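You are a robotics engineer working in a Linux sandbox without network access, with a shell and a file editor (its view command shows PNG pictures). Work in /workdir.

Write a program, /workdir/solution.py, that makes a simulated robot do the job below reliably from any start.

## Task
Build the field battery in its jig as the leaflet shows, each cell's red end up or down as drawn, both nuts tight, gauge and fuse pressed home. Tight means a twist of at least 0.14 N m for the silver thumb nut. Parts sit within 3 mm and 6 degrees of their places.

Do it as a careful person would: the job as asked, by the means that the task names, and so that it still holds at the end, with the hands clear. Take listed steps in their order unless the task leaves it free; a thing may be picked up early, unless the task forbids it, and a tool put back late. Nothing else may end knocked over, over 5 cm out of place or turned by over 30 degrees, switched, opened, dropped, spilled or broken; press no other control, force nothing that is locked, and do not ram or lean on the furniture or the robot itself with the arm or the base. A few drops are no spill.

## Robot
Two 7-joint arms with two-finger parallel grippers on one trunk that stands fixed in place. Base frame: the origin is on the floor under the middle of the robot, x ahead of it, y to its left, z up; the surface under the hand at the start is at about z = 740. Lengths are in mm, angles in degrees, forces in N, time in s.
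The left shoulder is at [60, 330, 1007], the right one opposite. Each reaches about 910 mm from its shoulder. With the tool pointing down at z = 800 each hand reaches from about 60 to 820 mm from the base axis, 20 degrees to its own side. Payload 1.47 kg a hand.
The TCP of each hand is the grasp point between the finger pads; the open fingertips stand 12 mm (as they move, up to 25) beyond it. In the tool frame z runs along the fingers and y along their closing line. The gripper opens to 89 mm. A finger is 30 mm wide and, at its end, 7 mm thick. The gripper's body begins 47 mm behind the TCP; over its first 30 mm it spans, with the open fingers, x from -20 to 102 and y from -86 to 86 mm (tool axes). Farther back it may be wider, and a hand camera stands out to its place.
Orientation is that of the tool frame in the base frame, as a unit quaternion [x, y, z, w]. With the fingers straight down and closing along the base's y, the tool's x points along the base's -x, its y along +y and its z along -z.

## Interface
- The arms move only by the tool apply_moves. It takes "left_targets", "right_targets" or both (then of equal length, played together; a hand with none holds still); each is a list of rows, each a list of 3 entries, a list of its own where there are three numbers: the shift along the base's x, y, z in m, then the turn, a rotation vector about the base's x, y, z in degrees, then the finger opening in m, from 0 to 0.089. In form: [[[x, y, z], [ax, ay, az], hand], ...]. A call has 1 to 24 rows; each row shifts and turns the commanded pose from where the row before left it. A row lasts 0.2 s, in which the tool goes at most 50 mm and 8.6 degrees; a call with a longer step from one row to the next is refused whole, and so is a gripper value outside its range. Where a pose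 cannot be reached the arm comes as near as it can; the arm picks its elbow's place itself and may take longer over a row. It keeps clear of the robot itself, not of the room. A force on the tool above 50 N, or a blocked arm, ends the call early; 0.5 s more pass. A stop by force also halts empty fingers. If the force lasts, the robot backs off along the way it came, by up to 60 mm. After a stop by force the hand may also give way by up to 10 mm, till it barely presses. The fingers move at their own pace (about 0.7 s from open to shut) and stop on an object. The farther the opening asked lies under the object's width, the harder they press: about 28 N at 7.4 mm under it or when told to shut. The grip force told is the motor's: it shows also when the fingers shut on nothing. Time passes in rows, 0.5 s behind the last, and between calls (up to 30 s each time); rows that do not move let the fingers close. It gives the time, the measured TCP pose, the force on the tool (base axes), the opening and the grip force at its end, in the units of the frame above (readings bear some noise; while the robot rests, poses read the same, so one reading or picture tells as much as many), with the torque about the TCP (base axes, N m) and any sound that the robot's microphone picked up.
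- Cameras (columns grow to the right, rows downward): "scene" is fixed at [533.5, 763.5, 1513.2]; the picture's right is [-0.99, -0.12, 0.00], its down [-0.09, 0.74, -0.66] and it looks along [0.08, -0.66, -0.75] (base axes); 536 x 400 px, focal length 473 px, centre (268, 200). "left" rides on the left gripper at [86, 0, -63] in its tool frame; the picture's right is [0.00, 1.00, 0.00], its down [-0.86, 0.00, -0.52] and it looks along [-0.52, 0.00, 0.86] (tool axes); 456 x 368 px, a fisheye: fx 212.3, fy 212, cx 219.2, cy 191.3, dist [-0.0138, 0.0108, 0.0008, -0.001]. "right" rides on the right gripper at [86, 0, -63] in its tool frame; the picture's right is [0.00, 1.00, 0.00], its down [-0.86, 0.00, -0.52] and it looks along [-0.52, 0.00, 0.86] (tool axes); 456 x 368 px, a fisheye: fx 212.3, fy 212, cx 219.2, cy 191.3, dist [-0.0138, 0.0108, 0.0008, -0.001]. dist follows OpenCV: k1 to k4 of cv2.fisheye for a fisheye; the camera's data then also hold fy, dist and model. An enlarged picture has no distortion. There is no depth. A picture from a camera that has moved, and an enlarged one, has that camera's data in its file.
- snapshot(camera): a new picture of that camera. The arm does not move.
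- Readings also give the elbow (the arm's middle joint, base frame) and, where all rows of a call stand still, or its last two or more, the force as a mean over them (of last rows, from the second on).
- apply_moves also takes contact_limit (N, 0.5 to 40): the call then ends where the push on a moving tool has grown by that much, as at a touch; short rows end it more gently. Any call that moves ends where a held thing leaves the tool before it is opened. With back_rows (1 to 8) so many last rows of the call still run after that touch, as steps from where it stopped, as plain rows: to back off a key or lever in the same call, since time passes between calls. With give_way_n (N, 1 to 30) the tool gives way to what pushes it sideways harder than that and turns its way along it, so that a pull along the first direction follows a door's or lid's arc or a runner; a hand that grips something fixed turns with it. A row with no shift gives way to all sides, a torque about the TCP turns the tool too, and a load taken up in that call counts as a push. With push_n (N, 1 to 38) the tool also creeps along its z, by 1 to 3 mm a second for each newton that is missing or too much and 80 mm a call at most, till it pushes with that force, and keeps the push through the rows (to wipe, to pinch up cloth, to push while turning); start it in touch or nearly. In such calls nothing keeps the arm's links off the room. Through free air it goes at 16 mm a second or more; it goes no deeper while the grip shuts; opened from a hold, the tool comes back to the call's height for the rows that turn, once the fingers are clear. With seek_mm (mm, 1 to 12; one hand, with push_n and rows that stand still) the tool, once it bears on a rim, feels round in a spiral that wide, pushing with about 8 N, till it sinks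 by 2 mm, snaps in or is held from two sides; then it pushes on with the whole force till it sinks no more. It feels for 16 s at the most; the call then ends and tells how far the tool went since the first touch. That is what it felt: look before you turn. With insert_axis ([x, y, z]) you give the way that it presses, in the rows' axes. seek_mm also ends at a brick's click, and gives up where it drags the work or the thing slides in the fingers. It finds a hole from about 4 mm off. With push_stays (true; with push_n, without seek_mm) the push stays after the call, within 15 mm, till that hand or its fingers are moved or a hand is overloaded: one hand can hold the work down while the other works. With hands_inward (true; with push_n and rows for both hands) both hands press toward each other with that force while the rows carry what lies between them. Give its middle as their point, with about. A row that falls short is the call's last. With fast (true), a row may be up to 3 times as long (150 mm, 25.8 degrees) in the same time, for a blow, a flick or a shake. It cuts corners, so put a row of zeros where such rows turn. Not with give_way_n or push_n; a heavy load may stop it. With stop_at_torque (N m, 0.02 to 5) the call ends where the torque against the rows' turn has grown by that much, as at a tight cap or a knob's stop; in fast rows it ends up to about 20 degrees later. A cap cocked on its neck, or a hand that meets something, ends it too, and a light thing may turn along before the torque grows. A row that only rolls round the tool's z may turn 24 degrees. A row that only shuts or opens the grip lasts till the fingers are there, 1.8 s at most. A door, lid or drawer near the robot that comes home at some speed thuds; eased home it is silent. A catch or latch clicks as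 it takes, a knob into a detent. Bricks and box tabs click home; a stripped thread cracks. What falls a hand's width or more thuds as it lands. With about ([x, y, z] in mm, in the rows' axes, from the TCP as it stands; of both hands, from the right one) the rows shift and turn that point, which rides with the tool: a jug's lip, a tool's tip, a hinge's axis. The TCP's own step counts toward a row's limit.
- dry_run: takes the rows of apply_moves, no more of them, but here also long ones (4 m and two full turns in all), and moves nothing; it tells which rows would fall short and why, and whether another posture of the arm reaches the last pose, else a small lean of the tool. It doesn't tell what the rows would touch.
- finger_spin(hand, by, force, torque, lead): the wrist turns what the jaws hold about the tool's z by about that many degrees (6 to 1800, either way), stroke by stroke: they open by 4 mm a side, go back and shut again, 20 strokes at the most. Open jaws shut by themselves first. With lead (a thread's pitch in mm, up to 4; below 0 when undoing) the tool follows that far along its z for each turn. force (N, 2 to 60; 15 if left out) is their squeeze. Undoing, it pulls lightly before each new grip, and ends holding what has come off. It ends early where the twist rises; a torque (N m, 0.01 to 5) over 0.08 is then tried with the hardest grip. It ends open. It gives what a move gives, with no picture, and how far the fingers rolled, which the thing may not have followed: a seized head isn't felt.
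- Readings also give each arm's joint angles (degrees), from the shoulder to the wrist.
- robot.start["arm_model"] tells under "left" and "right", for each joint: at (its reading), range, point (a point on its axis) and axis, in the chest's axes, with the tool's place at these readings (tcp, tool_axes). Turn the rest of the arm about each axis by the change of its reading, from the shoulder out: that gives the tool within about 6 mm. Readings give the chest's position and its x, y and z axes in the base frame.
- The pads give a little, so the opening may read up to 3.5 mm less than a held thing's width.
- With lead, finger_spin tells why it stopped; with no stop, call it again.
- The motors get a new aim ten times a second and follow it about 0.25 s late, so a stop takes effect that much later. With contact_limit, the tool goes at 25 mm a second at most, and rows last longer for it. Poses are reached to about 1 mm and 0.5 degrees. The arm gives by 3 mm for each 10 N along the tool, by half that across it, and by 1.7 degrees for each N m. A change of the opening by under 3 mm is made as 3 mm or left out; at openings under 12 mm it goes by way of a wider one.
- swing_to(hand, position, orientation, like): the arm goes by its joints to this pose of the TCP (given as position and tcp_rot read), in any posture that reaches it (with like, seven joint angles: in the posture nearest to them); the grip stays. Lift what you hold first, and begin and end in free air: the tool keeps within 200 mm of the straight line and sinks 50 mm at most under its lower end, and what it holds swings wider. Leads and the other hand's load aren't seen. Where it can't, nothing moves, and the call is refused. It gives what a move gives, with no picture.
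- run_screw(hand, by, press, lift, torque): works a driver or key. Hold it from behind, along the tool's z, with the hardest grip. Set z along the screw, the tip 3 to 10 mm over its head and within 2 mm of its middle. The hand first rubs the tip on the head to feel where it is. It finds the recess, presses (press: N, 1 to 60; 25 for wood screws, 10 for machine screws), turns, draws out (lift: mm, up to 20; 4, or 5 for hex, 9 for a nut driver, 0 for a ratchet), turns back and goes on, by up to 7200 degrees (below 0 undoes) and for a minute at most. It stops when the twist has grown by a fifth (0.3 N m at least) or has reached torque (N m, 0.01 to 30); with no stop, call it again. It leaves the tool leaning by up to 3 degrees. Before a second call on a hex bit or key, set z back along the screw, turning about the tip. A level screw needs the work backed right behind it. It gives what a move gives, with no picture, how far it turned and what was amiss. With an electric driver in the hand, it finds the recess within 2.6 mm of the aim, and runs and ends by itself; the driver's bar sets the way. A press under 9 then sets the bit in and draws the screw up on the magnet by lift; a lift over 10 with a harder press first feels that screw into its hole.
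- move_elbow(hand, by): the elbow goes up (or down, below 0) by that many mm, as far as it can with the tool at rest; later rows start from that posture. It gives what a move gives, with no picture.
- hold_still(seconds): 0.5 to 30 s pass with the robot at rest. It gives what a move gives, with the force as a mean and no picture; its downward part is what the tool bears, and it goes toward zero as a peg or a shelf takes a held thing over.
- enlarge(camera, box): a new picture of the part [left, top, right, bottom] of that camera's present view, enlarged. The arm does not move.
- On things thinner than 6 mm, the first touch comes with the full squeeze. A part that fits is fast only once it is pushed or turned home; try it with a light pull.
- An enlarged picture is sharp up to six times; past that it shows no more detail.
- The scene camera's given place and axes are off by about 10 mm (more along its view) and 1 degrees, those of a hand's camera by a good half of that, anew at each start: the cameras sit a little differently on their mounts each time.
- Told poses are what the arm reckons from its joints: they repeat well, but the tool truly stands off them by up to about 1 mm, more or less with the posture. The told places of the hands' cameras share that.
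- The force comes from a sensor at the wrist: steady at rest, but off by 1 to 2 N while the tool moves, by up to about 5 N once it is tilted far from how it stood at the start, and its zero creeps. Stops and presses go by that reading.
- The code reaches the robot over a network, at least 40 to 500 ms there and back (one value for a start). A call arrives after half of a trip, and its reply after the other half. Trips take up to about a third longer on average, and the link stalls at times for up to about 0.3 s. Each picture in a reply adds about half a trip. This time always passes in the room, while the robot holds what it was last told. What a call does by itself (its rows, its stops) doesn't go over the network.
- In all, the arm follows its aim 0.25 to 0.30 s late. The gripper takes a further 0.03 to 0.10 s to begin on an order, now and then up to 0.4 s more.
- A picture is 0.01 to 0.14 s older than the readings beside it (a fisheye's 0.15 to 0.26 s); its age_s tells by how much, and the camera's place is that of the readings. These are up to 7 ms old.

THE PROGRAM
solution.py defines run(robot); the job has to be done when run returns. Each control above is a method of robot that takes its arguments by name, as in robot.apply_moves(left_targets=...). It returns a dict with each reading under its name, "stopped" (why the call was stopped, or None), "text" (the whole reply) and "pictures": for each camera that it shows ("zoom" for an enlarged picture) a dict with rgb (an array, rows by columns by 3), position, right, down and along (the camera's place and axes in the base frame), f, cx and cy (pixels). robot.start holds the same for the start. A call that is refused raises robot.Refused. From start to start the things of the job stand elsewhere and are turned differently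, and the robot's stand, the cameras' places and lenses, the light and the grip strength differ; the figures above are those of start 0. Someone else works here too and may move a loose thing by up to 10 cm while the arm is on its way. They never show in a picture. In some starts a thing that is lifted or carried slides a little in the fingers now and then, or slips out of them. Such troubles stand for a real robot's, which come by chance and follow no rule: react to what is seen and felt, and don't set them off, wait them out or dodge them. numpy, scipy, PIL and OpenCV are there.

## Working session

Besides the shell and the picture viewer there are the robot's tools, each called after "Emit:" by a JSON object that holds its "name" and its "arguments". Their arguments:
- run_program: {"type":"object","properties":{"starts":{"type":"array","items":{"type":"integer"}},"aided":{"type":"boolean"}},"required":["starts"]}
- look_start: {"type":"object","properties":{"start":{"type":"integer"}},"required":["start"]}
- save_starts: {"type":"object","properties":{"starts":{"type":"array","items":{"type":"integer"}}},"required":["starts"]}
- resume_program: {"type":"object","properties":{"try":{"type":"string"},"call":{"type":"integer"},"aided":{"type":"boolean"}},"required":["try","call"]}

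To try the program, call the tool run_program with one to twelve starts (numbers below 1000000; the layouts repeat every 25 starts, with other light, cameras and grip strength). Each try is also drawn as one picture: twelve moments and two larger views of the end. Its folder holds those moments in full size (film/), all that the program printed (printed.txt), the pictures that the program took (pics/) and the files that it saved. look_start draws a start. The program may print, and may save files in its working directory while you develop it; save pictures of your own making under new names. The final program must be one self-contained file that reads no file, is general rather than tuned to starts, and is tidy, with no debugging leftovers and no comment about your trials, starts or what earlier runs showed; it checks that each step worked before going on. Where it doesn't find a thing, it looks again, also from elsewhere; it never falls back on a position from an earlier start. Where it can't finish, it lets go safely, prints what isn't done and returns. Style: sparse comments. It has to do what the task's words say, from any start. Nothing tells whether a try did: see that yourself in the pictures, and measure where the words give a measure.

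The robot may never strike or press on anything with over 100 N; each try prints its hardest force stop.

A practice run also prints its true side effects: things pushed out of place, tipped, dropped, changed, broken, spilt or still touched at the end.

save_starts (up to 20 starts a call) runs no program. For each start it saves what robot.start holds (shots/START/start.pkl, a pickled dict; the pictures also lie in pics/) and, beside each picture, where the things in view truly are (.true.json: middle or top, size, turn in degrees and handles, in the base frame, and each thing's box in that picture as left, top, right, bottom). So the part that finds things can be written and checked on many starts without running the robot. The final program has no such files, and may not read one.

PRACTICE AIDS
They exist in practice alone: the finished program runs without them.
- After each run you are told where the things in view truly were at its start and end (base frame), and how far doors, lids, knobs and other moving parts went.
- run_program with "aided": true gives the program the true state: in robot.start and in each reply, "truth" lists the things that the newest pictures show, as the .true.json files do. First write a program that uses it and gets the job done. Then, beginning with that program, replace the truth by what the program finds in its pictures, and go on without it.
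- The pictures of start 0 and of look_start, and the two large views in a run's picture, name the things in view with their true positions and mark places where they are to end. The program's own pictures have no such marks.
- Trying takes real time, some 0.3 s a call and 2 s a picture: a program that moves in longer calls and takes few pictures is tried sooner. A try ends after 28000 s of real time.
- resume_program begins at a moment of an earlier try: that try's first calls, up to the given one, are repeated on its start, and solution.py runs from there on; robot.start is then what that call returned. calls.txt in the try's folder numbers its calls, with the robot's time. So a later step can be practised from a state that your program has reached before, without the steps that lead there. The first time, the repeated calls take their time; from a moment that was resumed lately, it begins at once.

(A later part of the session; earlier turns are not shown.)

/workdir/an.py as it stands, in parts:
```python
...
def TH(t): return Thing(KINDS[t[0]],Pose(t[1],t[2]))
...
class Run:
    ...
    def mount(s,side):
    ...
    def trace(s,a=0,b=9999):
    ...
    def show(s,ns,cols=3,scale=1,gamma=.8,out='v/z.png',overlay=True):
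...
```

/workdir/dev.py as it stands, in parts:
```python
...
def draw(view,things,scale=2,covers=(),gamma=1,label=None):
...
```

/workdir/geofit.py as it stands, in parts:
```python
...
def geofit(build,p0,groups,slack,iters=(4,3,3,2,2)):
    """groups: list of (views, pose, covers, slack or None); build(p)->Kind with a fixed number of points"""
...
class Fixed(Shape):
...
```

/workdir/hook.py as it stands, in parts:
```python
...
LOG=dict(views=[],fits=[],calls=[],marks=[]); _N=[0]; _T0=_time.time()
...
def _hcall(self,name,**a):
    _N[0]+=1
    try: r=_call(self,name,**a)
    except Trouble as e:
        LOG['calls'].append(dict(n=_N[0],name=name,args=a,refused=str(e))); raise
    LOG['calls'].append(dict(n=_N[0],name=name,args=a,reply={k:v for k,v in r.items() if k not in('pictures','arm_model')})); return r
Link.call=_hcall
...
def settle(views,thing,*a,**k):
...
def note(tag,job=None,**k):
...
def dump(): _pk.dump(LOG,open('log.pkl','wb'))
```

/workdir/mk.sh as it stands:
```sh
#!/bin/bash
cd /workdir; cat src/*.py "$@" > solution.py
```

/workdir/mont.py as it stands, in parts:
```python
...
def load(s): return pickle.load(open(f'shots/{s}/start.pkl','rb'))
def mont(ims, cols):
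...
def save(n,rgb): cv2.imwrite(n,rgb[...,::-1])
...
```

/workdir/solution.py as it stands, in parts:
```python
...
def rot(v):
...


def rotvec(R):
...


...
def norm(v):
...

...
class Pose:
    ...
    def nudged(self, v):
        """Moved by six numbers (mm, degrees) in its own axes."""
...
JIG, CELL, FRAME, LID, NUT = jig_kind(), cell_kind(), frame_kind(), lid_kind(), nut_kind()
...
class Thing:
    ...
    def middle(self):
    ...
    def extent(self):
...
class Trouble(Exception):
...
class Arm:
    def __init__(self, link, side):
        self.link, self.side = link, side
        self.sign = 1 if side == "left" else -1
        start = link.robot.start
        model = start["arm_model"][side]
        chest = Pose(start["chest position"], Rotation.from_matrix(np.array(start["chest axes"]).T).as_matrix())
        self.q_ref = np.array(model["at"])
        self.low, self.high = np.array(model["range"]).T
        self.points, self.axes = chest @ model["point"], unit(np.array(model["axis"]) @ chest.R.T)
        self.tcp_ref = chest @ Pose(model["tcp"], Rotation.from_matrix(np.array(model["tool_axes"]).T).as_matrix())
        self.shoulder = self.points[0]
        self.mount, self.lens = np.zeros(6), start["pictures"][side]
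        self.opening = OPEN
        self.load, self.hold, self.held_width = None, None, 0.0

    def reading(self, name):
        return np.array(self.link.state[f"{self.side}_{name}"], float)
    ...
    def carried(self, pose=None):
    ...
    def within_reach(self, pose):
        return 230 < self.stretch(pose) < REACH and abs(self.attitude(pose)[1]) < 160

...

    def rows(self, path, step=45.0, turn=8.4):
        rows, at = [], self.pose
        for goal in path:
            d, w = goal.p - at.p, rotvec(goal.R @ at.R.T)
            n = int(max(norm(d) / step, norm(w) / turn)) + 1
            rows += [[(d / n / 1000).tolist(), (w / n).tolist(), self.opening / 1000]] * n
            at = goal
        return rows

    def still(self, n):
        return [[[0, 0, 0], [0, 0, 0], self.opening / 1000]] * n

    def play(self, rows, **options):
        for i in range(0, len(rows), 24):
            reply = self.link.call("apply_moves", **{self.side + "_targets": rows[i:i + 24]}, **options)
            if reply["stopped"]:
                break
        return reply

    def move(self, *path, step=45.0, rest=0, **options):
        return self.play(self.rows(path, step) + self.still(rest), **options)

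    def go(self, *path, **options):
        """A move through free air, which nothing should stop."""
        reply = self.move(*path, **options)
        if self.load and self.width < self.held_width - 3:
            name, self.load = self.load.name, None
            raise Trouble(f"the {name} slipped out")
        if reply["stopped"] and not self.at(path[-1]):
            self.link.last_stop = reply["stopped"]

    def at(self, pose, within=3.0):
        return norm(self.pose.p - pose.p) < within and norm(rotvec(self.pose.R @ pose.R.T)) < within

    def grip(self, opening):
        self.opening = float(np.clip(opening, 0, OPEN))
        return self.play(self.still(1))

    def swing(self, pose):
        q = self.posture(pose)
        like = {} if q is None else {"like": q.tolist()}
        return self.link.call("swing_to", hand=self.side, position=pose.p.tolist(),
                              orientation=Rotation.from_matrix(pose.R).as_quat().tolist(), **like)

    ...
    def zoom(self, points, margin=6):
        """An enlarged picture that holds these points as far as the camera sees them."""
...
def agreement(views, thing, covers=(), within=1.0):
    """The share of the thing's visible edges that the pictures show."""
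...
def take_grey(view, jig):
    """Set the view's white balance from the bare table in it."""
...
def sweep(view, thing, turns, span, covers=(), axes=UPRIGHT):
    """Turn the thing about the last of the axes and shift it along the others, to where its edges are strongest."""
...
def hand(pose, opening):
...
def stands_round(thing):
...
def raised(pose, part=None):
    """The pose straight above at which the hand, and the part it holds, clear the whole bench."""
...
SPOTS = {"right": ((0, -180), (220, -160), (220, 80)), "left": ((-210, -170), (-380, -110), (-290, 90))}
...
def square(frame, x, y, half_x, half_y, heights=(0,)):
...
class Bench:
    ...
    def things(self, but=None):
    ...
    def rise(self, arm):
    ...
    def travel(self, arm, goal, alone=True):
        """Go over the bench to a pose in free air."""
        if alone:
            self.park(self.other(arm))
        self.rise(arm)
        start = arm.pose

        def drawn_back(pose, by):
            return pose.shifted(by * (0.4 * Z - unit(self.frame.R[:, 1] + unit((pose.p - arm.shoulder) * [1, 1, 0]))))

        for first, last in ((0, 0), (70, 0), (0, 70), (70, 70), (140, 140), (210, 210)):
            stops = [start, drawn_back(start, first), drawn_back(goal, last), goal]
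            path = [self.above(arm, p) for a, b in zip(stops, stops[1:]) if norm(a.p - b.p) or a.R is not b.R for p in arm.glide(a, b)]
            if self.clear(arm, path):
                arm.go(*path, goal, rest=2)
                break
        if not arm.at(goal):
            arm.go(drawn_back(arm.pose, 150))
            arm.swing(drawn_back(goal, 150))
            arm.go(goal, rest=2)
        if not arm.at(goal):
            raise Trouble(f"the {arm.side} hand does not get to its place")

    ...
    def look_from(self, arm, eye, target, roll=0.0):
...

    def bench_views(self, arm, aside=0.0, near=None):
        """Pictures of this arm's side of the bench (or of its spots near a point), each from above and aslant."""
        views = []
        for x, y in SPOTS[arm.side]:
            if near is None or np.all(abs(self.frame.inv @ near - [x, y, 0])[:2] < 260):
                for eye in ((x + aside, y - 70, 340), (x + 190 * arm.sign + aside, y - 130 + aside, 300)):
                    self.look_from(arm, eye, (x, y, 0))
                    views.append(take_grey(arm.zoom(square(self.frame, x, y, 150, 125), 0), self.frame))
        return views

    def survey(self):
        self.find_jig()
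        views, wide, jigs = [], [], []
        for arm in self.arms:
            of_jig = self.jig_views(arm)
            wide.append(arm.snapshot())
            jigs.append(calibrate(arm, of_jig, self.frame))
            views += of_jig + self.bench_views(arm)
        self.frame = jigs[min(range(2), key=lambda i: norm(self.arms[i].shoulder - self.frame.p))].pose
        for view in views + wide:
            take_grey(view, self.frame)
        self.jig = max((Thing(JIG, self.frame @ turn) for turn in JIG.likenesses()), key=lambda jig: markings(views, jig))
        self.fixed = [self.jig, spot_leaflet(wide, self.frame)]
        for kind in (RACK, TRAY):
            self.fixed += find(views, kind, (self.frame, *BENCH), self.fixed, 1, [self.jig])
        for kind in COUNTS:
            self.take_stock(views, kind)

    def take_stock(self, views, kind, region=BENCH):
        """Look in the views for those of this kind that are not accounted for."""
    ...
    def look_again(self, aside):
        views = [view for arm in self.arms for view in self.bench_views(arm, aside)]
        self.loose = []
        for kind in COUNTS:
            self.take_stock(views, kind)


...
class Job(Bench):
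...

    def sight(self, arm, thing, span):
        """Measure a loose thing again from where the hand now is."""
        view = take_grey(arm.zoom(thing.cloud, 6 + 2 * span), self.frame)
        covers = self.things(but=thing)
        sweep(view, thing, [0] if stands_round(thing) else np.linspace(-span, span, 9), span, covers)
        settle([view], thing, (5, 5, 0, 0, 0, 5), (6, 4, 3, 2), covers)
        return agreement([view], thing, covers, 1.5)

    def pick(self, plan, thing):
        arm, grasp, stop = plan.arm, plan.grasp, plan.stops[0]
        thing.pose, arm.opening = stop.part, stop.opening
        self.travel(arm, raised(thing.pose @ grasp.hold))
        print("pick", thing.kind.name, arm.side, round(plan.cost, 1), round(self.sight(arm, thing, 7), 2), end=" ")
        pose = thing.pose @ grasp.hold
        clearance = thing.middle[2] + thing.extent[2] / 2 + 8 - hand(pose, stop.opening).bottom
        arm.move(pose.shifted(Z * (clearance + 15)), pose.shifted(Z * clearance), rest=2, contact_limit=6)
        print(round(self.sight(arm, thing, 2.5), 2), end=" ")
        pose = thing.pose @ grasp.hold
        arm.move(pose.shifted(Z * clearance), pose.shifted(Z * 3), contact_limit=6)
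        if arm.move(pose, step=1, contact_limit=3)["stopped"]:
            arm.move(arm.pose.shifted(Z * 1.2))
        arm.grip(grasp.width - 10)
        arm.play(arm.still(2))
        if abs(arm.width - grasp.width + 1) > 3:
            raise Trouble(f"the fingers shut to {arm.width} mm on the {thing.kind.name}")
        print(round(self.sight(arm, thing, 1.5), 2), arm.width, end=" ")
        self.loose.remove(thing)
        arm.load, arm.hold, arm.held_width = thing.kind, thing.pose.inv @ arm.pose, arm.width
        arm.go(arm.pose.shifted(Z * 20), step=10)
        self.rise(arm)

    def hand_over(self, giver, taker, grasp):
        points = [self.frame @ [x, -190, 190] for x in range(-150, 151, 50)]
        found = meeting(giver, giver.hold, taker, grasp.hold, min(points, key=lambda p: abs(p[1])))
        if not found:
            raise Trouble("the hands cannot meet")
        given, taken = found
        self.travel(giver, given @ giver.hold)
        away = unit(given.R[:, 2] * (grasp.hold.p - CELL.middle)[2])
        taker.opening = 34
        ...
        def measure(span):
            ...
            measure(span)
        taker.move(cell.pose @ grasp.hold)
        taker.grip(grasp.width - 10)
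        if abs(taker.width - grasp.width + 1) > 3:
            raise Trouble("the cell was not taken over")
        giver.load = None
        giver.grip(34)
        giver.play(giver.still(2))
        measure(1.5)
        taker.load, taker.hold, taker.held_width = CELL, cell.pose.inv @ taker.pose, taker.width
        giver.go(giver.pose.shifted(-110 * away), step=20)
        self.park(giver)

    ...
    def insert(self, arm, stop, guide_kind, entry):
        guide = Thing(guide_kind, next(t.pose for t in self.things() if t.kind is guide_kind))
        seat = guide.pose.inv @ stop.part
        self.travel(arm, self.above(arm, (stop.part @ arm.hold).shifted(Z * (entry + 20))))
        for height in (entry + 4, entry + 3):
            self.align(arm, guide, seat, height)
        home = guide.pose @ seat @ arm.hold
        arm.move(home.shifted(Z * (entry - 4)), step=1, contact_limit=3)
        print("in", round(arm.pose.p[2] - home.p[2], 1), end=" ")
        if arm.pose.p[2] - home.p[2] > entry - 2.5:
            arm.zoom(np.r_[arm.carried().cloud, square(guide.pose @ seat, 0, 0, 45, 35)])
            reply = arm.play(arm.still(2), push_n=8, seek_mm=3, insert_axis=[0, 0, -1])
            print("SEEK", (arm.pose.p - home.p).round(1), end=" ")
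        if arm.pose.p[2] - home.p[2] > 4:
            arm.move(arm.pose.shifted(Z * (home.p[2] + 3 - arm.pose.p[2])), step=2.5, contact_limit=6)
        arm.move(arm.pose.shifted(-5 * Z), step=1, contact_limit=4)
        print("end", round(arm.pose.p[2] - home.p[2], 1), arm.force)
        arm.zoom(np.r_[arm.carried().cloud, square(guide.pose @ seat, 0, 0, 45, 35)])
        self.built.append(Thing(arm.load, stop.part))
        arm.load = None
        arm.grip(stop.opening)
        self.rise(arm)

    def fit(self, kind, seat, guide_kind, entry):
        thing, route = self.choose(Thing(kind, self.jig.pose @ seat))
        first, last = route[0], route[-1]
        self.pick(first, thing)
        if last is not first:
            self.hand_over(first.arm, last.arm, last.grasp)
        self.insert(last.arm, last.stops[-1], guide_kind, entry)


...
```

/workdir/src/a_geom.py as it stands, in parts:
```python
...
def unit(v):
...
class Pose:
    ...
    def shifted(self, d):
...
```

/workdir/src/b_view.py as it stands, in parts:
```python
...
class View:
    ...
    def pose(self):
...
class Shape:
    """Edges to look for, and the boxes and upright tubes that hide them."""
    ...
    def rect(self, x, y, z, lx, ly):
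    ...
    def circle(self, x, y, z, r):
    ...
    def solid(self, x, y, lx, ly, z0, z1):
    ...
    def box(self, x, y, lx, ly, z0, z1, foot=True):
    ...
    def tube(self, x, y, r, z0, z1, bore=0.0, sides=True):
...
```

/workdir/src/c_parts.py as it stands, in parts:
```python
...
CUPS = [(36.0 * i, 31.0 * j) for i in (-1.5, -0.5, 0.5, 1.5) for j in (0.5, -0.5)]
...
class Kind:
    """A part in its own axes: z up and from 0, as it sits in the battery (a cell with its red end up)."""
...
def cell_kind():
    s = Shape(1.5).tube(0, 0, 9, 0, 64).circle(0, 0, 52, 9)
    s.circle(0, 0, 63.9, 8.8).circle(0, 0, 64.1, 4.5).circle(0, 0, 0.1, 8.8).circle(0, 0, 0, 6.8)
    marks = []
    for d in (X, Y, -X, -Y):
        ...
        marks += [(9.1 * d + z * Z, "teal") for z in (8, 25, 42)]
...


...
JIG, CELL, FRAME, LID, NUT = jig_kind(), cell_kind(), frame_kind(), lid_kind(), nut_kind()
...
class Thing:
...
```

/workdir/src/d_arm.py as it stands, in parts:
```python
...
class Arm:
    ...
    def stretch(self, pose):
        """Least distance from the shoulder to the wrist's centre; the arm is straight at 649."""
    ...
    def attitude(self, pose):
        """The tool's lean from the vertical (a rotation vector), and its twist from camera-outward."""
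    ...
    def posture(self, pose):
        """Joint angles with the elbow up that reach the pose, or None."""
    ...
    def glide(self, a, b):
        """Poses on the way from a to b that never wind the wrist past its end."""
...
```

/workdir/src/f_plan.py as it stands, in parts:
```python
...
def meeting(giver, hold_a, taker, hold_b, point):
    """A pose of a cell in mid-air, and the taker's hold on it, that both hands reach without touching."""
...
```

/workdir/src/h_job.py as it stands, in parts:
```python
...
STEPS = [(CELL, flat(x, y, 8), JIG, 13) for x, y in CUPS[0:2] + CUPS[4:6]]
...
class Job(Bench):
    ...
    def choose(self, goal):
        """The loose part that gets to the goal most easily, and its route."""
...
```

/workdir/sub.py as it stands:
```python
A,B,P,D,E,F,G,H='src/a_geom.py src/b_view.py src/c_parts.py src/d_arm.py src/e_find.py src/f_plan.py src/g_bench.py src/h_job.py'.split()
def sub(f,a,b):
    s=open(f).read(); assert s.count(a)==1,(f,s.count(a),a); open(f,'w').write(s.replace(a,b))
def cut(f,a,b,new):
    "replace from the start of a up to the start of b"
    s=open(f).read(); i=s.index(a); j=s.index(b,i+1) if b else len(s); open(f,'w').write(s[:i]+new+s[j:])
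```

View /workdir/v/z.png

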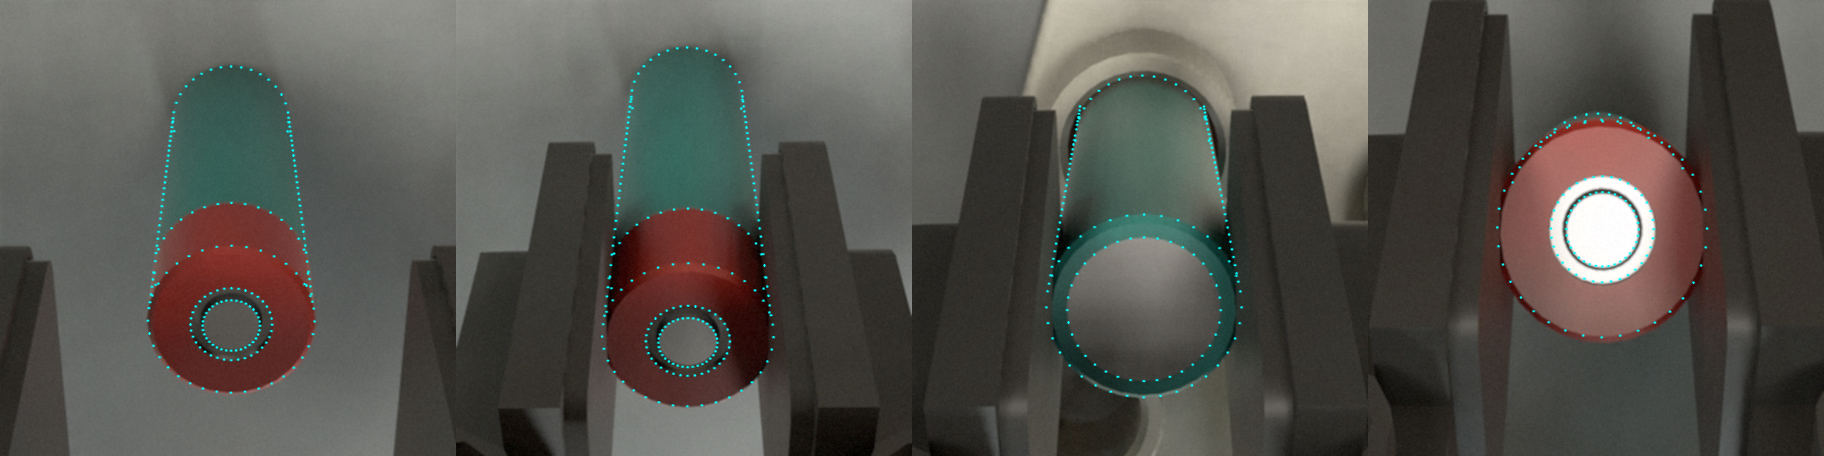

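```bash
cd /workdir && python - <<'EOF'
from sub import *
sub(P,'''    s = Shape(1.5).tube(0, 0, 9, 0, 64).circle(0, 0, 52, 9)
    s.circle(0, 0, 63.9, 8.8).circle(0, 0, 64.1, 4.5).circle(0, 0, 0.1, 8.8).circle(0, 0, 0, 6.8)''','''    s = Shape(1.5).tube(0, 0, 9.05, 0.5, 64.1)
    for z, r in ((0, 7.1), (0.6, 9.08), (52.5, 9.05), (64, 9.1), (64.75, 4.45), (65, 3.1)):
        s.circle(0, 0, z, r)''')
EOF
cat >> an.py <<'EOF'
def restore(r,tag,n=None):
    "an offline Job in the state of a mark"
    m=[m for m in r.marks if m['tag']==tag][-1]; st=m['state']
    class R: start=load(r.start%25)
    b=Job(R); b.frame=Pose(*st['frame']); b.fixed,b.loose,b.built=([TH(t) for t in st[k]] for k in('fixed','loose','built')); b.jig=b.fixed[0]
    for a,s in zip(b.arms,st['arms']): a.mount[:]=s['mount']; a.opening=s['opening']
    b.link.state=[c['reply'] for k,c in r.calls.items() if k<=(n or m['n']) and 'left_position' in c.get('reply',{})][-1]
    return b
EOF
cat > t.py <<'EOF'
from an import *
r=Run(12,20); b=restore(r,'step6',211); k,seat,_,_=STEPS[6]
t,ro=b.choose(Thing(k,b.jig.pose@seat)); g,tk=ro[0].arm,ro[1].arm
print(np.c_[tk.low,tk.high].T)
points = [b.frame @ [x, -190, 190] for x in range(-150, 151, 50)]
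given,taken=meeting(g,ro[0].grasp.hold,tk,ro[1].grasp.hold,min(points, key=lambda p: abs(p[1])))
away = unit(given.R[:, 2] * (ro[1].grasp.hold.p - CELL.middle)[2]); goal=(taken@ro[1].grasp.hold).shifted(110*away)
print(goal,away,tk.attitude(goal),tk.stretch(goal),tk.posture(goal),tk.posture(taken@ro[1].grasp.hold))
for p in tk.glide(tk.pose,goal)[::2]: print(round(tk.stretch(p)),round(tk.attitude(p)[1]),tk.posture(p))
print(r.calls[213]['args'])
EOF
python t.py
```

```text
[[-175. -116. -175.   -3. -175.  -95. -175.]
 [ 175.  118.  175.  181.  175.  178.  175.]]
[481.6, -122.8, 928.6] [-85.4, -16.9, -54.1] [-0.26 -0.97 -0.  ] (array([ 89.92, -36.52,   0.  ]), -3.7111105786408416) 274.7851677218823 [  -8.08   15.92    4.32  146.71  109.08   90.34 -118.42] [  -2.47   21.45   17.05  138.25  124.08   79.9  -120.73]
382 4 [-51.96 -29.47  -1.19 131.34   4.27  81.27  -8.07]
365 2 [-46.23 -30.11  -3.63 134.52  13.38  83.84 -14.5 ]
340 -2 [-40.33 -30.49  -5.95 139.18  23.17  83.75 -21.64]
307 -6 [-34.12 -30.11  -7.8  144.75  34.08  81.39 -30.49]
272 -8 [-27.68 -27.96  -8.62 150.23  47.    77.76 -42.36]
243 -10 [-21.61 -22.6   -7.57 154.15  62.81  75.06 -58.48]
229 -9 [-16.55 -13.03  -4.37 155.18  80.52  76.06 -78.36]
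240 -7 [-11.94   0.31  -0.38 152.76  96.78  81.69 -99.22]
275 -4 [  -8.08   15.92    4.32  146.71  109.08   90.34 -118.42]
{'hand': 'right', 'position': [332.6781820164893, -140.42056516529632, 988.5993108225846], 'orientation': [0.649599423996237, 0.12894450883721464, 0.4117364925408807, -0.625992781663351]}
```

```bash
cd /workdir && python - <<'EOF'
from sub import *
sub(D,'return 230 < self.stretch','return 200 < self.stretch')
sub(D,'''        self.load, self.hold, self.held_width = None, None, 0.0
''','''        self.load, self.hold, self.held_width = None, None, 0.0
        self.aim = self.pose
''')
cut(D,'    def rows(','    def at(','''    def rows(self, path, step=45.0, turn=8.4):
        rows, at = [], self.aim
        for goal in path:
            d, w = goal.p - at.p, rotvec(goal.R @ at.R.T)
            n = int(max(norm(d) / step, norm(w) / turn)) + 1
            rows += [[(d / n / 1000).tolist(), (w / n).tolist(), self.opening / 1000]] * n
            at = goal
        return rows

    def still(self, n):
        return [[[0, 0, 0], [0, 0, 0], self.opening / 1000]] * n

    def call(self, name, **arguments):
        reply = self.link.call(name, hand=self.side, **arguments)
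        self.aim = self.pose
        return reply

    def play(self, rows, **options):
        """Run the rows, keeping track of the commanded pose, round which the true one scatters."""
        for i in range(0, len(rows), 24):
            reply = self.link.call("apply_moves", **{self.side + "_targets": rows[i:i + 24]}, **options)
            for shift, turn, _ in rows[i:i + 24]:
                self.aim = Pose(self.aim.p + 1000 * np.array(shift), rot(turn) @ self.aim.R)
            off = self.aim.inv @ self.pose
            trusted = not reply["stopped"] and "push_n" not in options and self.at(self.aim, 1.5)
            self.aim = self.aim.nudged(np.r_[off.p, rotvec(off.R)] * (0.25 if trusted else 1))
            if reply["stopped"]:
                break
        if self.load and self.width < self.held_width - 3:
            self.load = None
            raise Trouble("a part slipped out of the fingers")
        return reply

    def move(self, *path, step=45.0, rest=0, **options):
        return self.play(self.rows(path, step) + self.still(rest), **options)

''')
sub(D,'''        return self.link.call("swing_to", hand=self.side, position=pose.p.tolist(),
                              orientation=Rotation.from_matrix(pose.R).as_quat().tolist(), **like)''','''        self.call("swing_to", position=pose.p.tolist(), orientation=Rotation.from_matrix(pose.R).as_quat().tolist(), **like)''')
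for f in (G,H):
    s=open(f).read().replace('.go(','.move('); open(f,'w').write(s)
sub(G,'(140, 140), (210, 210))','(140, 140), (210, 210), (-70, -70))')
sub(G,'''            arm.swing(drawn_back(goal, 150))
''','''            arm.swing(next((p for p in (drawn_back(goal, by) for by in (150, 70)) if arm.posture(p) is not None), goal))
''')
sub(H,'[x, -190, 190]','[x, -110, 250]')
sub(G,'''        """Pictures of this arm's side of the bench (or of its spots near a point), each from above and aslant."""
        views = []
        for x, y in SPOTS[arm.side]:
            if near is None or np.all(abs(self.frame.inv @ near - [x, y, 0])[:2] < 260):
                for eye in ((x + aside, y - 70, 340), (x + 190 * arm.sign + aside, y - 130 + aside, 300)):
                    self.look_from(arm, eye, (x, y, 0))
                    views.append(take_grey(arm.zoom(square(self.frame, x, y, 150, 125), 0), self.frame))
        return views
''','''        """Pictures of spots on the bench, each from above and aslant."""
        views = []
        for x, y in spots:
            for eye in ((x + aside, y - 70, 340), (x + 190 * arm.sign + aside, y - 130 - abs(aside), 300)):
                self.look_from(arm, eye, (x, y, 0))
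                views.append(take_grey(arm.zoom(square(self.frame, x, y, 150, 125), 0), self.frame))
        return views
''')
sub(G,'def bench_views(self, arm, aside=0.0, near=None):','def bench_views(self, arm, spots, aside=0.0):')
sub(G,'of_jig + self.bench_views(arm)','of_jig + self.bench_views(arm, SPOTS[arm.side])')
sub(G,'self.bench_views(arm, aside)]','self.bench_views(arm, SPOTS[arm.side], aside)]')
open(G,'a').write('''
    def look_round(self, arm, thing):
        """Find a thing anew that is no longer where it was."""
        self.loose.remove(thing)
        x, y, _ = self.frame.inv @ thing.middle
        half = 125 + thing.kind.size.max() / 2
        self.take_stock(self.bench_views(arm, [(x, y)]), thing.kind, ((x - half, x + half), (y - half, y + half)))
''')
cut(H,'    def sight(','    def hand_over','''    def sight(self, arm, thing, span):
        """Measure a loose thing again from where the hand now is; false if it is not there."""
        view = take_grey(arm.zoom(thing.cloud, 6 + 2 * span), self.frame)
        covers = self.things(but=thing)
        sweep(view, thing, [0] if stands_round(thing) else np.linspace(-span, span, 9), span, covers)
        settle([view], thing, (5, 5, 0, 0, 0, 5), (6, 4, 3, 2), covers)
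        print(round(agreement([view], thing, covers, 2), 2), end=" ")
        return agreement([view], thing, covers, 2) > 0.5

    def pick(self, plan, thing):
        """Take the thing up; false if it was not where it was last seen."""
        arm, grasp, stop = plan.arm, plan.grasp, plan.stops[0]
        thing.pose, arm.opening = stop.part, stop.opening
        pose = thing.pose @ grasp.hold
        self.travel(arm, raised(pose))
        print("pick", thing.kind.name, arm.side, round(plan.cost, 1), end=" ")
        clearance = thing.middle[2] + thing.extent[2] / 2 + 8 - hand(pose, stop.opening).bottom
        for span, upper, lower in ((7, clearance + 15, clearance), (2.5, clearance, 3), (2, 3, 2)):
            if not self.sight(arm, thing, span):
                self.look_round(arm, thing)
                return False
            pose = thing.pose @ grasp.hold
            arm.move(pose.shifted(Z * upper), pose.shifted(Z * lower), rest=2, contact_limit=6)
        if arm.move(pose, step=1, contact_limit=3)["stopped"]:
            arm.move(arm.aim.shifted(Z * 1.2))
        arm.grip(grasp.width - 10)
        arm.play(arm.still(2))
        if abs(arm.width - grasp.width + 1) > 3:
            raise Trouble(f"the fingers shut to {arm.width} mm on the {thing.kind.name}")
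        self.sight(arm, thing, 2)
        print(arm.width, end=" ")
        self.loose.remove(thing)
        arm.load, arm.hold, arm.held_width = thing.kind, thing.pose.inv @ arm.pose, arm.width
        arm.move(arm.aim.shifted(Z * 20), step=10)
        self.rise(arm)
        return True

''')
sub(H,'measure(1.5)','measure(3)')
sub(H,'''        thing, route = self.choose(Thing(kind, self.jig.pose @ seat))
        first, last = route[0], route[-1]
        self.pick(first, thing)
''','''        for _ in range(3):
            thing, route = self.choose(Thing(kind, self.jig.pose @ seat))
            first, last = route[0], route[-1]
            if self.pick(first, thing):
                break
        else:
            raise Trouble("no pick")
''')
sub(H,'''        self.built.append(Thing(arm.load, stop.part))
        arm.load = None
''','''        if arm.load is NUT:
            raise Trouble("nut")
        self.built.append(Thing(arm.load, stop.part))
        arm.load = None
''')
sub(H,'''        if arm.pose.p[2] - home.p[2] > entry - 2.5:''','''        if arm.load is NUT:
            arm.zoom(np.r_[arm.carried().cloud, square(guide.pose @ seat, 0, 0, 45, 35)])
            raise Trouble("nut")
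        if arm.pose.p[2] - home.p[2] > entry - 2.5:''')
EOF
cat > resume.py <<'EOF'
"resume.py run start tag probe -> solution.py with the state of that mark built in; prints the call number"
from an import *
import base64,zlib
r=Run(int(sys.argv[1]),int(sys.argv[2])); m=[m for m in r.marks if m['tag']==sys.argv[3]][-1]
st=dict(r.log['start']); st.pop('truth',None)
st['pictures']=r.log.get('lens') or {s:{k:v for k,v in [v for v in r.log['views'] if v['side']==s][0]['pic'].items()} for s in('left','right')}
last=[c['reply'] for k,c in r.calls.items() if k<=m['n'] and 'left_position' in c.get('reply',{})][-1]; last={k:v for k,v in last.items() if k not in('truth','text')}
def plain(x): return x.tolist() if isinstance(x,(np.ndarray,np.generic)) else {k:plain(v) for k,v in x.items()} if isinstance(x,dict) else [plain(v) for v in x] if isinstance(x,(list,tuple)) else x
open('v/state.py','w').write('\n_RES='+repr(plain(dict(start=st,mark=m,last=last)))+'\n')
os.system(f'./mk.sh hook.py v/state.py {sys.argv[4]}'); print('call',m['n'])
EOF
cat >> hook.py <<'EOF'
_RES=None
def begin(robot):
    if _RES is None:
        LOG['start']={k:v for k,v in robot.start.items() if k!='pictures'}; LOG['lens']={s:{k:v for k,v in robot.start['pictures'][s].items() if k!='rgb'} for s in('left','right')}
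        return Job(robot),0
    S=_RES['start']; LOG['start']={k:v for k,v in S.items() if k!='pictures'}; LOG['lens']={s:dict(p) for s,p in S['pictures'].items()}
    for p in S['pictures'].values(): p['rgb']=np.zeros((368,456,3),np.uint8)
    class R:
        start=S
        def __getattr__(s,n): return getattr(robot,n)
    b=Job(R()); b.link.state=_RES['last']; st=_RES['mark']['state']; _N[0]=_RES['mark']['n']
    K={k.name:k for k in list(globals().values()) if isinstance(k,Kind)}
    b.frame=Pose(*st['frame']); b.fixed,b.loose,b.built=([Thing(K[t[0]],Pose(t[1],t[2])) for t in st[k]] for k in('fixed','loose','built')); b.jig=b.fixed[0]
    for a,s in zip(b.arms,st['arms']):
        a.mount[:]=s['mount']; a.opening=s['opening']; a.aim=a.pose; a.held_width=s['held_width']
        if s['load']: a.load=K[s['load']]; a.hold=Pose(*s['hold'])
    note('survey',b); return b,len(b.built)
EOF
cat > probe.py <<'EOF'
def run(robot):
    b,k=begin(robot)
    try:
        if b.jig is None: b.survey(); note('survey',b)
        for i,s in list(enumerate(STEPS))[k:14]:
            b.fit(*s); note(f'step{i+1}',b); dump()
    except Trouble as e: print('TROUBLE',e); note('trouble',b)
    finally: dump()
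EOF
python resume.py 12 0 step8 probe.py && python -c "import solution"
```

```text
call 273
```

Emit:
{"name": "resume_program", "arguments": {"try": "012_start0", "call": 273, "aided": true}}

```text
start 0: the program ran to its end; ended at 805 s after 159 calls; force stops 0; side effects: pack nut1 is still touched; picture: runs/013_start0/film.png
truly, at the start (base frame, mm): lithium cell middle [728.0, 320.0, 772.0], turned -81.0 degrees; lithium cell middle [597.0, 223.0, 772.0], turned -92.0 degrees; lithium cell middle [616.0, 334.0, 778.0], turned -103.0 degrees; lithium cell middle [635.0, 460.0, 772.0], turned 95.0 degrees; lithium cell middle [745.0, 393.0, 772.0], turned 82.0 degrees; lithium cell middle [704.0, 415.0, 772.0], turned 4.0 degrees; lithium cell middle [864.0, 378.0, 772.0], turned 31.0 degrees; lithium cell middle [644.0, 279.0, 778.0], turned -103.0 degrees; orange frame middle [573.0, 91.0, 749.0], turned 88.0 degrees; red contact block middle [580.0, -56.0, 747.0], turned -78.0 degrees; blue contact block middle [560.0, -175.0, 747.0], turned -167.0 degrees; black contact block middle [386.0, -144.0, 747.0], turned 109.0 degrees; pack lid middle [478.0, 65.0, 749.0], turned -104.0 degrees; silver thumb nut middle [657.0, 218.0, 746.0], turned 39.0 degrees; silver thumb nut middle [604.0, 417.0, 746.0], turned -116.0 degrees; pack fuse middle [494.0, -72.0, 743.0], turned -104.0 degrees
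truly, at the end (base frame, mm): lithium cell middle [718.0, 58.0, 780.0], turned -127.0 degrees; lithium cell middle [734.0, 129.0, 780.0], turned -119.0 degrees; lithium cell middle [726.0, 93.0, 780.0], turned -178.0 degrees; lithium cell middle [688.0, 65.0, 780.0], turned 66.0 degrees; lithium cell middle [704.0, 136.0, 780.0], turned 67.0 degrees; lithium cell middle [710.0, 23.0, 780.0], turned 96.0 degrees; lithium cell middle [680.0, 30.0, 780.0], turned -134.0 degrees; lithium cell middle [696.0, 100.0, 780.0], turned -103.0 degrees; orange frame middle [707.0, 79.0, 809.0], turned 77.0 degrees; red contact block middle [720.0, 132.0, 820.0], turned -103.0 degrees; blue contact block middle [708.0, 79.0, 820.0], turned -103.0 degrees; black contact block middle [696.0, 27.0, 820.0], turned 77.0 degrees; pack lid middle [710.0, 80.0, 845.0], turned -101.0 degrees; silver thumb nut middle [657.0, 218.0, 746.0], turned 39.0 degrees; silver thumb nut middle [727.0, 164.0, 854.0], turned -131.0 degrees; pack fuse middle [494.0, -72.0, 743.0], turned -104.0 degrees
pick frame right 3.9 0.96 0.41 pick frame right 4.1 0.96 0.94 0.93 0.94 58.0 a 0.0 0.8 a 0.0 0.82 in 48.3 SEEK [ 0.8  1.6 36.9] end 36.7 [0.8 0.6 1.4]
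pick red block left 6.1 0.96 0.72 0.62 0.59 23.2 a 0.46 0.56 a 0.78 0.62 in 0.7 end -0.6 [-0.3 -0.7  0.4]
pick blue block left 6.8 0.98 0.96 0.98 0.91 58.8 a 0.71 0.86 a 0.69 0.86 in 0.8 end 0.7 [-0.5 -0.5  0.5]
pick black block right 7.2 0.93 0.82 0.87 0.85 52.0 a 0.68 0.7 a 0.6 0.65 in 0.7 end -0.3 [0.3 0.4 1.1]
pick lid right 7.4 0.88 0.9 0.9 0.91 44.0 a 0.92 0.69 a 0.9 0.68 in 21.5 SEEK [-0.   2.   9.1] end 9.1 [0.8 0.5 0.8]
pick nut left 3.3 0.83 0.59 0.64 0.61 21.6 a 0.51 0.54 a 0.52 0.65 in 12.0 TROUBLE nut
```

```bash
cd /workdir && cat > t.py <<'EOF'
from an import *
r=Run(13,0); M={m['tag']:m['n'] for m in r.marks}; print(M)
def last(tag,k): return [n for n in r.V if n<=M[tag]][-k:]
r.trace(last('step9',4)[0],M['step9']); r.trace(last('step13',4)[0],M['step13'])
r.show(last('step9',4)+last('step13',4)+last('trouble',4),4)
EOF
python t.py
```

```text
{'survey': 273, 'step9': 311, 'step10': 336, 'step11': 359, 'step12': 384, 'step13': 410, 'trouble': 432}
300 enlarge
301 apply r 3 d=-0.0,-0.1,-17.7 w=0 g=48 {'contact_limit': 6} > 707.9,73.9,879.9 F=0.2,0.0,-0.2 M=-0.02,0.04,0.01 w=58.0 g=26.1 
302 enlarge
303 apply r 3 d=-0.1,0.1,-1.0 w=0 g=48 {'contact_limit': 6} > 707.7,74.5,878.6 F=0.3,-0.3,-0.4 M=0.03,0.05,0.03 w=58.0 g=26.7 
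304 apply r 7 d=-0.1,-0.1,-7.0 w=0 g=48 {'contact_limit': 3} > 707.9,74.3,875.6 F=0.4,0.0,1.3 M=-0.12,0.10,0.03 w=58.0 g=26.2 stopped in row 7 (right hand): the force on the tool changed by as muc
305 enlarge
306 apply r 2 d=0.0,0.0,0.0 w=0 g=48 {'push_n': 8, 'seek_mm': 3, 'insert_axis': [0, 0, -1]} > 708.2,75.9,864.2 F=0.4,0.2,1.5 M=-0.03,0.06,0.02 w=58.0 g=26.8 stopped in row 2 (right hand): it sank and bears again, or is held fro
307 apply r 14 d=0.0,0.0,-33.9 w=0 g=48 {'contact_limit': 6} > 708.3,76.0,864.0 F=0.9,0.5,1.3 M=-0.06,0.07,0.03 w=58.0 g=26.6 stopped in row 4 (right hand): the force on the tool changed by as muc
308 apply r 6 d=0.0,0.0,-5.0 w=0 g=48 {'contact_limit': 4} > 708.3,76.0,864.0 F=0.8,0.6,1.4 M=-0.11,0.08,0.06 w=58.0 g=26.6 stopped in row 6 (right hand): the force on the tool changed by as muc
309 enlarge
310 apply r 1 d=0.0,0.0,0.0 w=0 g=66  > 708.2,76.0,863.8 F=0.6,0.1,0.4 M=-0.04,0.08,0.05 w=66.0 g=0.1 
311 apply r 2 d=-0.1,0.0,33.5 w=0 g=66  > 708.0,76.3,897.5 F=0.3,0.0,0.4 M=-0.03,0.04,0.02 w=66.0 g=0.0 
399 enlarge
400 apply r 3 d=1.4,-0.3,-15.9 w=0 g=34 {'contact_limit': 6} > 708.9,68.7,878.4 F=0.6,-0.2,-0.5 M=-0.01,0.05,0.10 w=44.0 g=25.2 
401 enlarge
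402 apply r 3 d=-0.9,0.0,-1.0 w=0 g=34 {'contact_limit': 6} > 708.0,68.6,877.4 F=0.5,-0.3,-0.7 M=0.02,0.04,0.07 w=44.0 g=25.2 
403 apply r 7 d=-0.1,-0.0,-7.0 w=0 g=34 {'contact_limit': 3} > 707.6,68.9,874.6 F=0.4,0.2,0.9 M=-0.06,0.04,0.04 w=44.0 g=25.8 stopped in row 7 (right hand): the force on the tool changed by as muc
404 enlarge
405 apply r 2 d=0.0,0.0,0.0 w=0 g=34 {'push_n': 8, 'seek_mm': 3, 'insert_axis': [0, 0, -1]} > 707.6,70.6,862.2 F=0.2,0.4,1.8 M=0.07,0.05,0.11 w=44.0 g=25.9 stopped in row 2 (right hand): it sank and bears again, or is held fro
406 apply r 3 d=-0.0,0.0,-6.1 w=0 g=34 {'contact_limit': 6} > 707.7,70.6,862.2 F=0.1,0.1,1.4 M=0.09,0.04,0.10 w=44.0 g=25.2 stopped in row 3 (right hand): the force on the tool changed by as muc
407 apply r 6 d=0.0,-0.0,-5.0 w=0 g=34 {'contact_limit': 4} > 707.8,70.6,862.2 F=0.8,0.5,0.8 M=0.11,0.02,0.03 w=44.0 g=25.5 stopped in row 6 (right hand): the force on the tool changed by as muc
408 enlarge
409 apply r 1 d=0.0,0.0,0.0 w=0 g=52  > 707.7,70.6,862.0 F=0.6,-0.2,0.1 M=0.03,0.05,0.09 w=52.0 g=0.1 
410 apply r 2 d=-0.1,0.0,32.1 w=0 g=52  > 707.7,70.5,894.1 F=0.4,-0.3,0.0 M=0.04,0.02,0.07 w=52.0 g=0.0 
```

View /workdir/v/z.png

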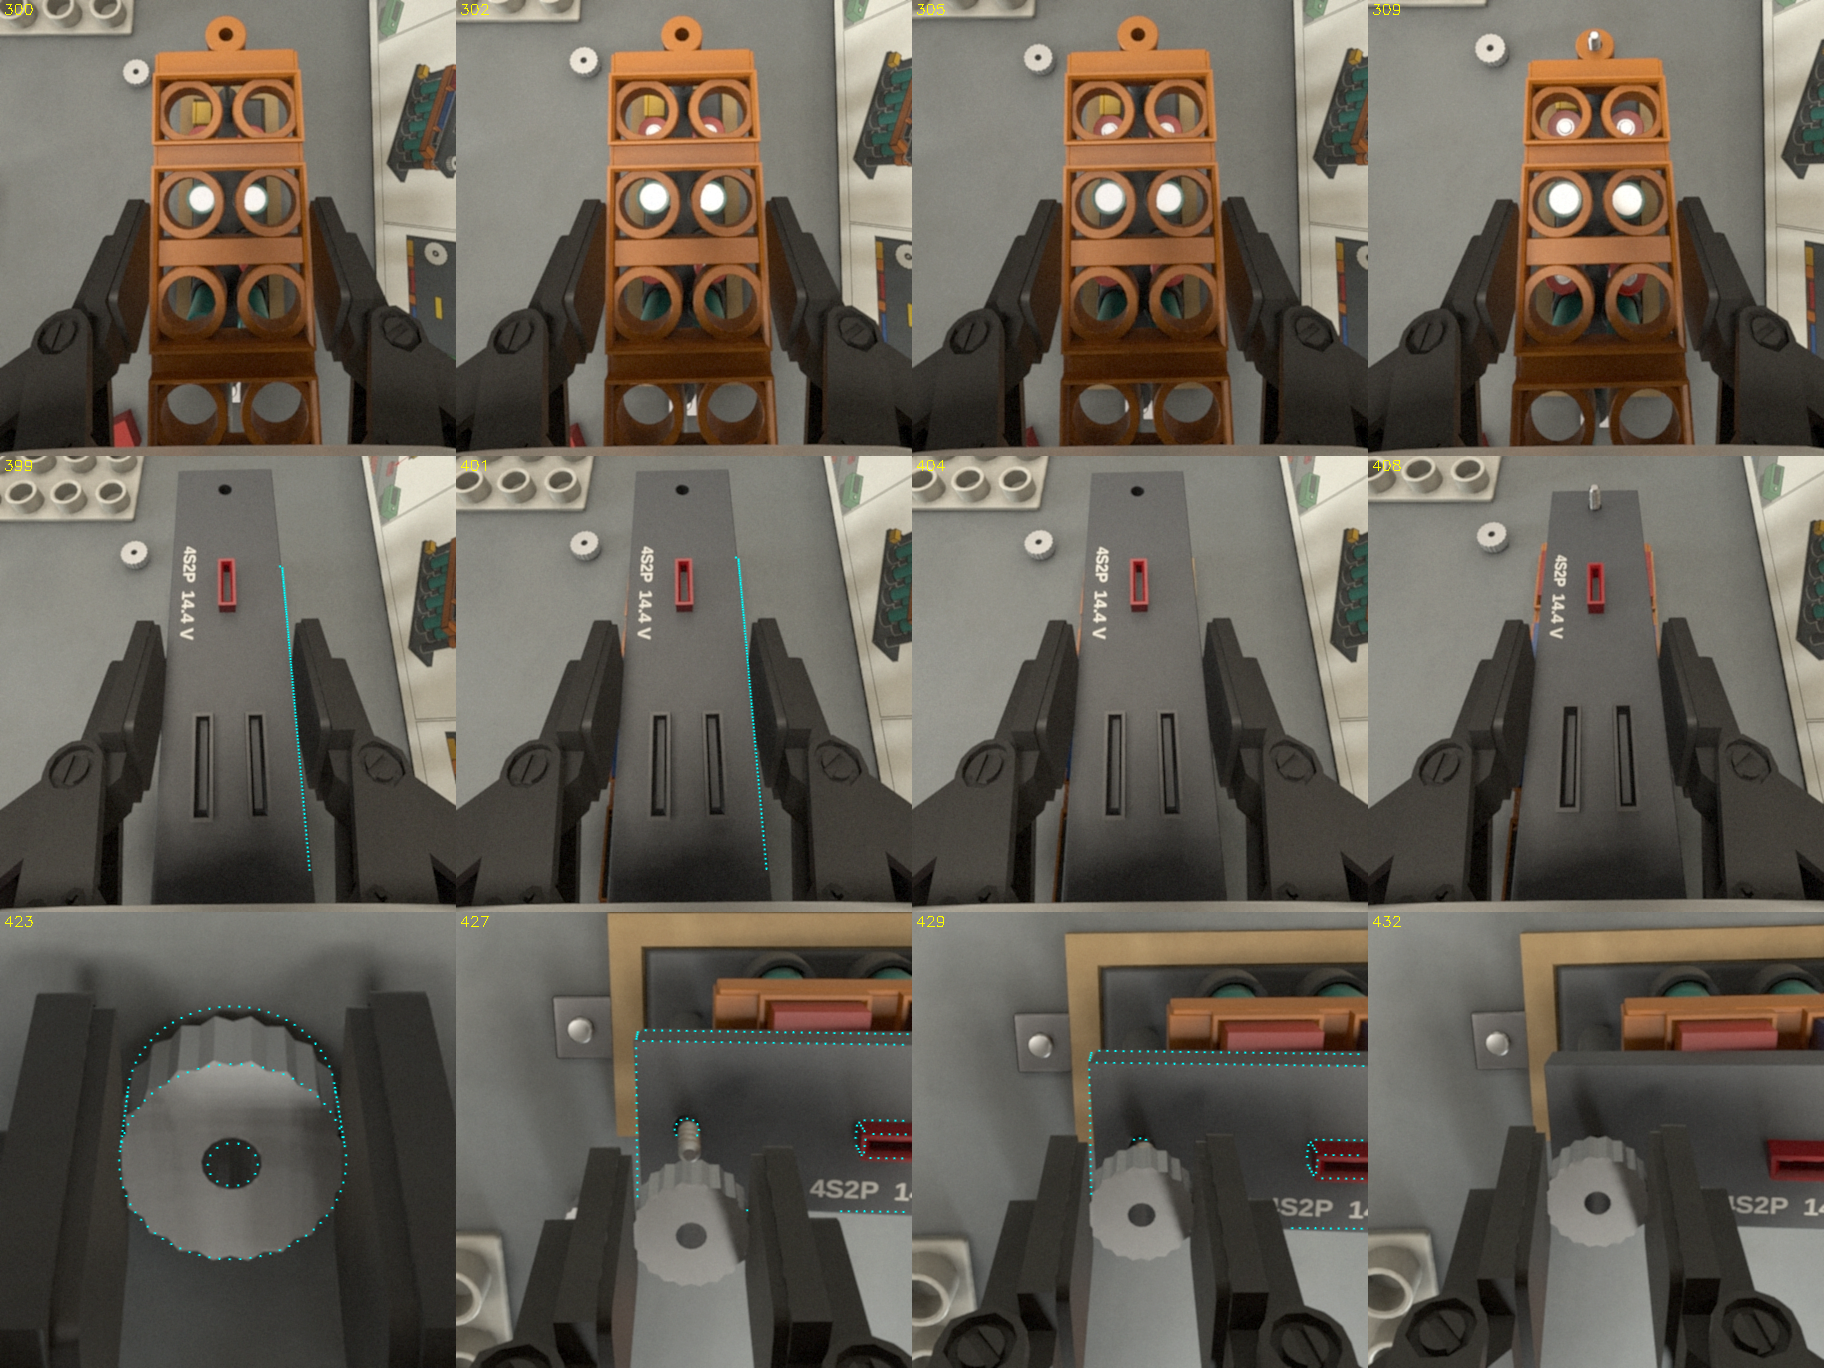

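```bash
cd /workdir && cat > t.py <<'EOF'
from geofit import *
r=Run(13,0)
def groups(name): return [[[r.view(f['views'][0])],TH(f['after']).pose,[TH(c) for c in f['covers']]] for f in r.fits if f['after'][0]==name and f['slack'][0]==5]
S=np.array([5,5,.3,0,0,3]); ims=[]
def out(k,g): ims.append(draw(g[0][0],[Thing(k,g[1])],1,g[2],.6))
def lid(p):
    L,W,T,xs,ls,ws,hs,li,wi,xh,yh,lh,wh,hh,lhi,whi,r,xr=p
    s=Fixed().box(0,0,L,W,0,T).box(xs,0,ls,ws,T,hs,False).rect(xs,0,hs,li,wi)
    for j in(-1,1): s.circle(j*xr,0,T,r).box(xh,yh*j,lh,wh,T,hh,False).rect(xh,yh*j,hh,lhi,whi)
    return Kind('lid',s,(196,44,9))
G=groups('lid'); k=geofit(lid,[196,44,9.1,-36,18.2,6.1,17.1,15.4,3,22,8,27.4,6.1,17.8,24.5,3.2,2.9,86],G,S); out(k,G[-1])
def nut(p):
    r,h,b,r0=p; s=Fixed(1.).tube(0,0,r,0,12,b).circle(0,0,h,r).circle(0,0,h,b).circle(0,0,0,r0).circle(0,0,0,b); return Kind('nut',s,(21,21,12))
G=groups('nut'); k=geofit(nut,[10.7,12,2.8,10.5],G,S*[1,1,1,1,1,0],(8,6,4,3,3)); out(k,G[-1])
for name,L in(('red block',23),('blue block',59),('black block',23)):
    def blk(p): return Kind('b',Fixed().box(0,0,p[0],p[1],p[3],p[2]),(L,52,14))
    G=groups(name); k=geofit(blk,[L,52,14,0],G,S,(6,4,3,3)); out(k,G[-1])
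def frame(p):
    ro,ri,h,re,rh,he,H,W,w,a,b,xs=p; s=Fixed().solid(0,0,158,57,0,6)
    for x,y in CUPS: s.circle(x,y,h,ro).circle(x,y,h,ri)
    for x in(-xs,xs): s.circle(x,0,he,rh).circle(x,0,he,re)
    for x,size in((-54,a),(54,a),(0,b)): s.rect(x,0,H,size,W).rect(x,0,H,size-2*w,W-2*w)
    return Kind('f',s,(160,58,18))
G=groups('frame')[2:]; k=geofit(frame,[13.3,9.45,13.2,8.4,2.7,13.2,18,58,2,28,64,86],G,S); out(k,G[-1])
save('v/z.png',mont(ims,3))
EOF
python t.py
```

```text
[196.33  44.27   9.28 -35.6   17.95   5.51  17.    16.75   3.24  22.3    8.04  26.66   5.16  17.42  23.71   3.07   2.69  86.06] [0.89 0.62 0.71 0.62 0.62 0.35 0.89 0.5  0.48 0.58 0.11 0.35 0.24 0.95 0.29 0.29 0.31 0.59] 0.9
[10.7  11.58  2.79 10.46] [0.1  0.78 0.06 1.  ] 0.72
[23.14 52.31 13.87  0.56] [0.17 0.34 0.62 0.73] 0.92
[59.21 52.09 13.72  0.2 ] [0.37 0.34 0.76 0.96] 0.91
[23.24 52.34 13.53  0.56] [0.23 0.3  0.63 0.72] 0.9
[13.22  9.64 13.3   8.44  2.72 13.34 17.2  58.12  1.46 26.92 62.54 86.14] [0.1  0.08 0.31 0.25 0.21 0.87 0.35 0.28 0.16 0.32 0.41 0.45] 0.93
```

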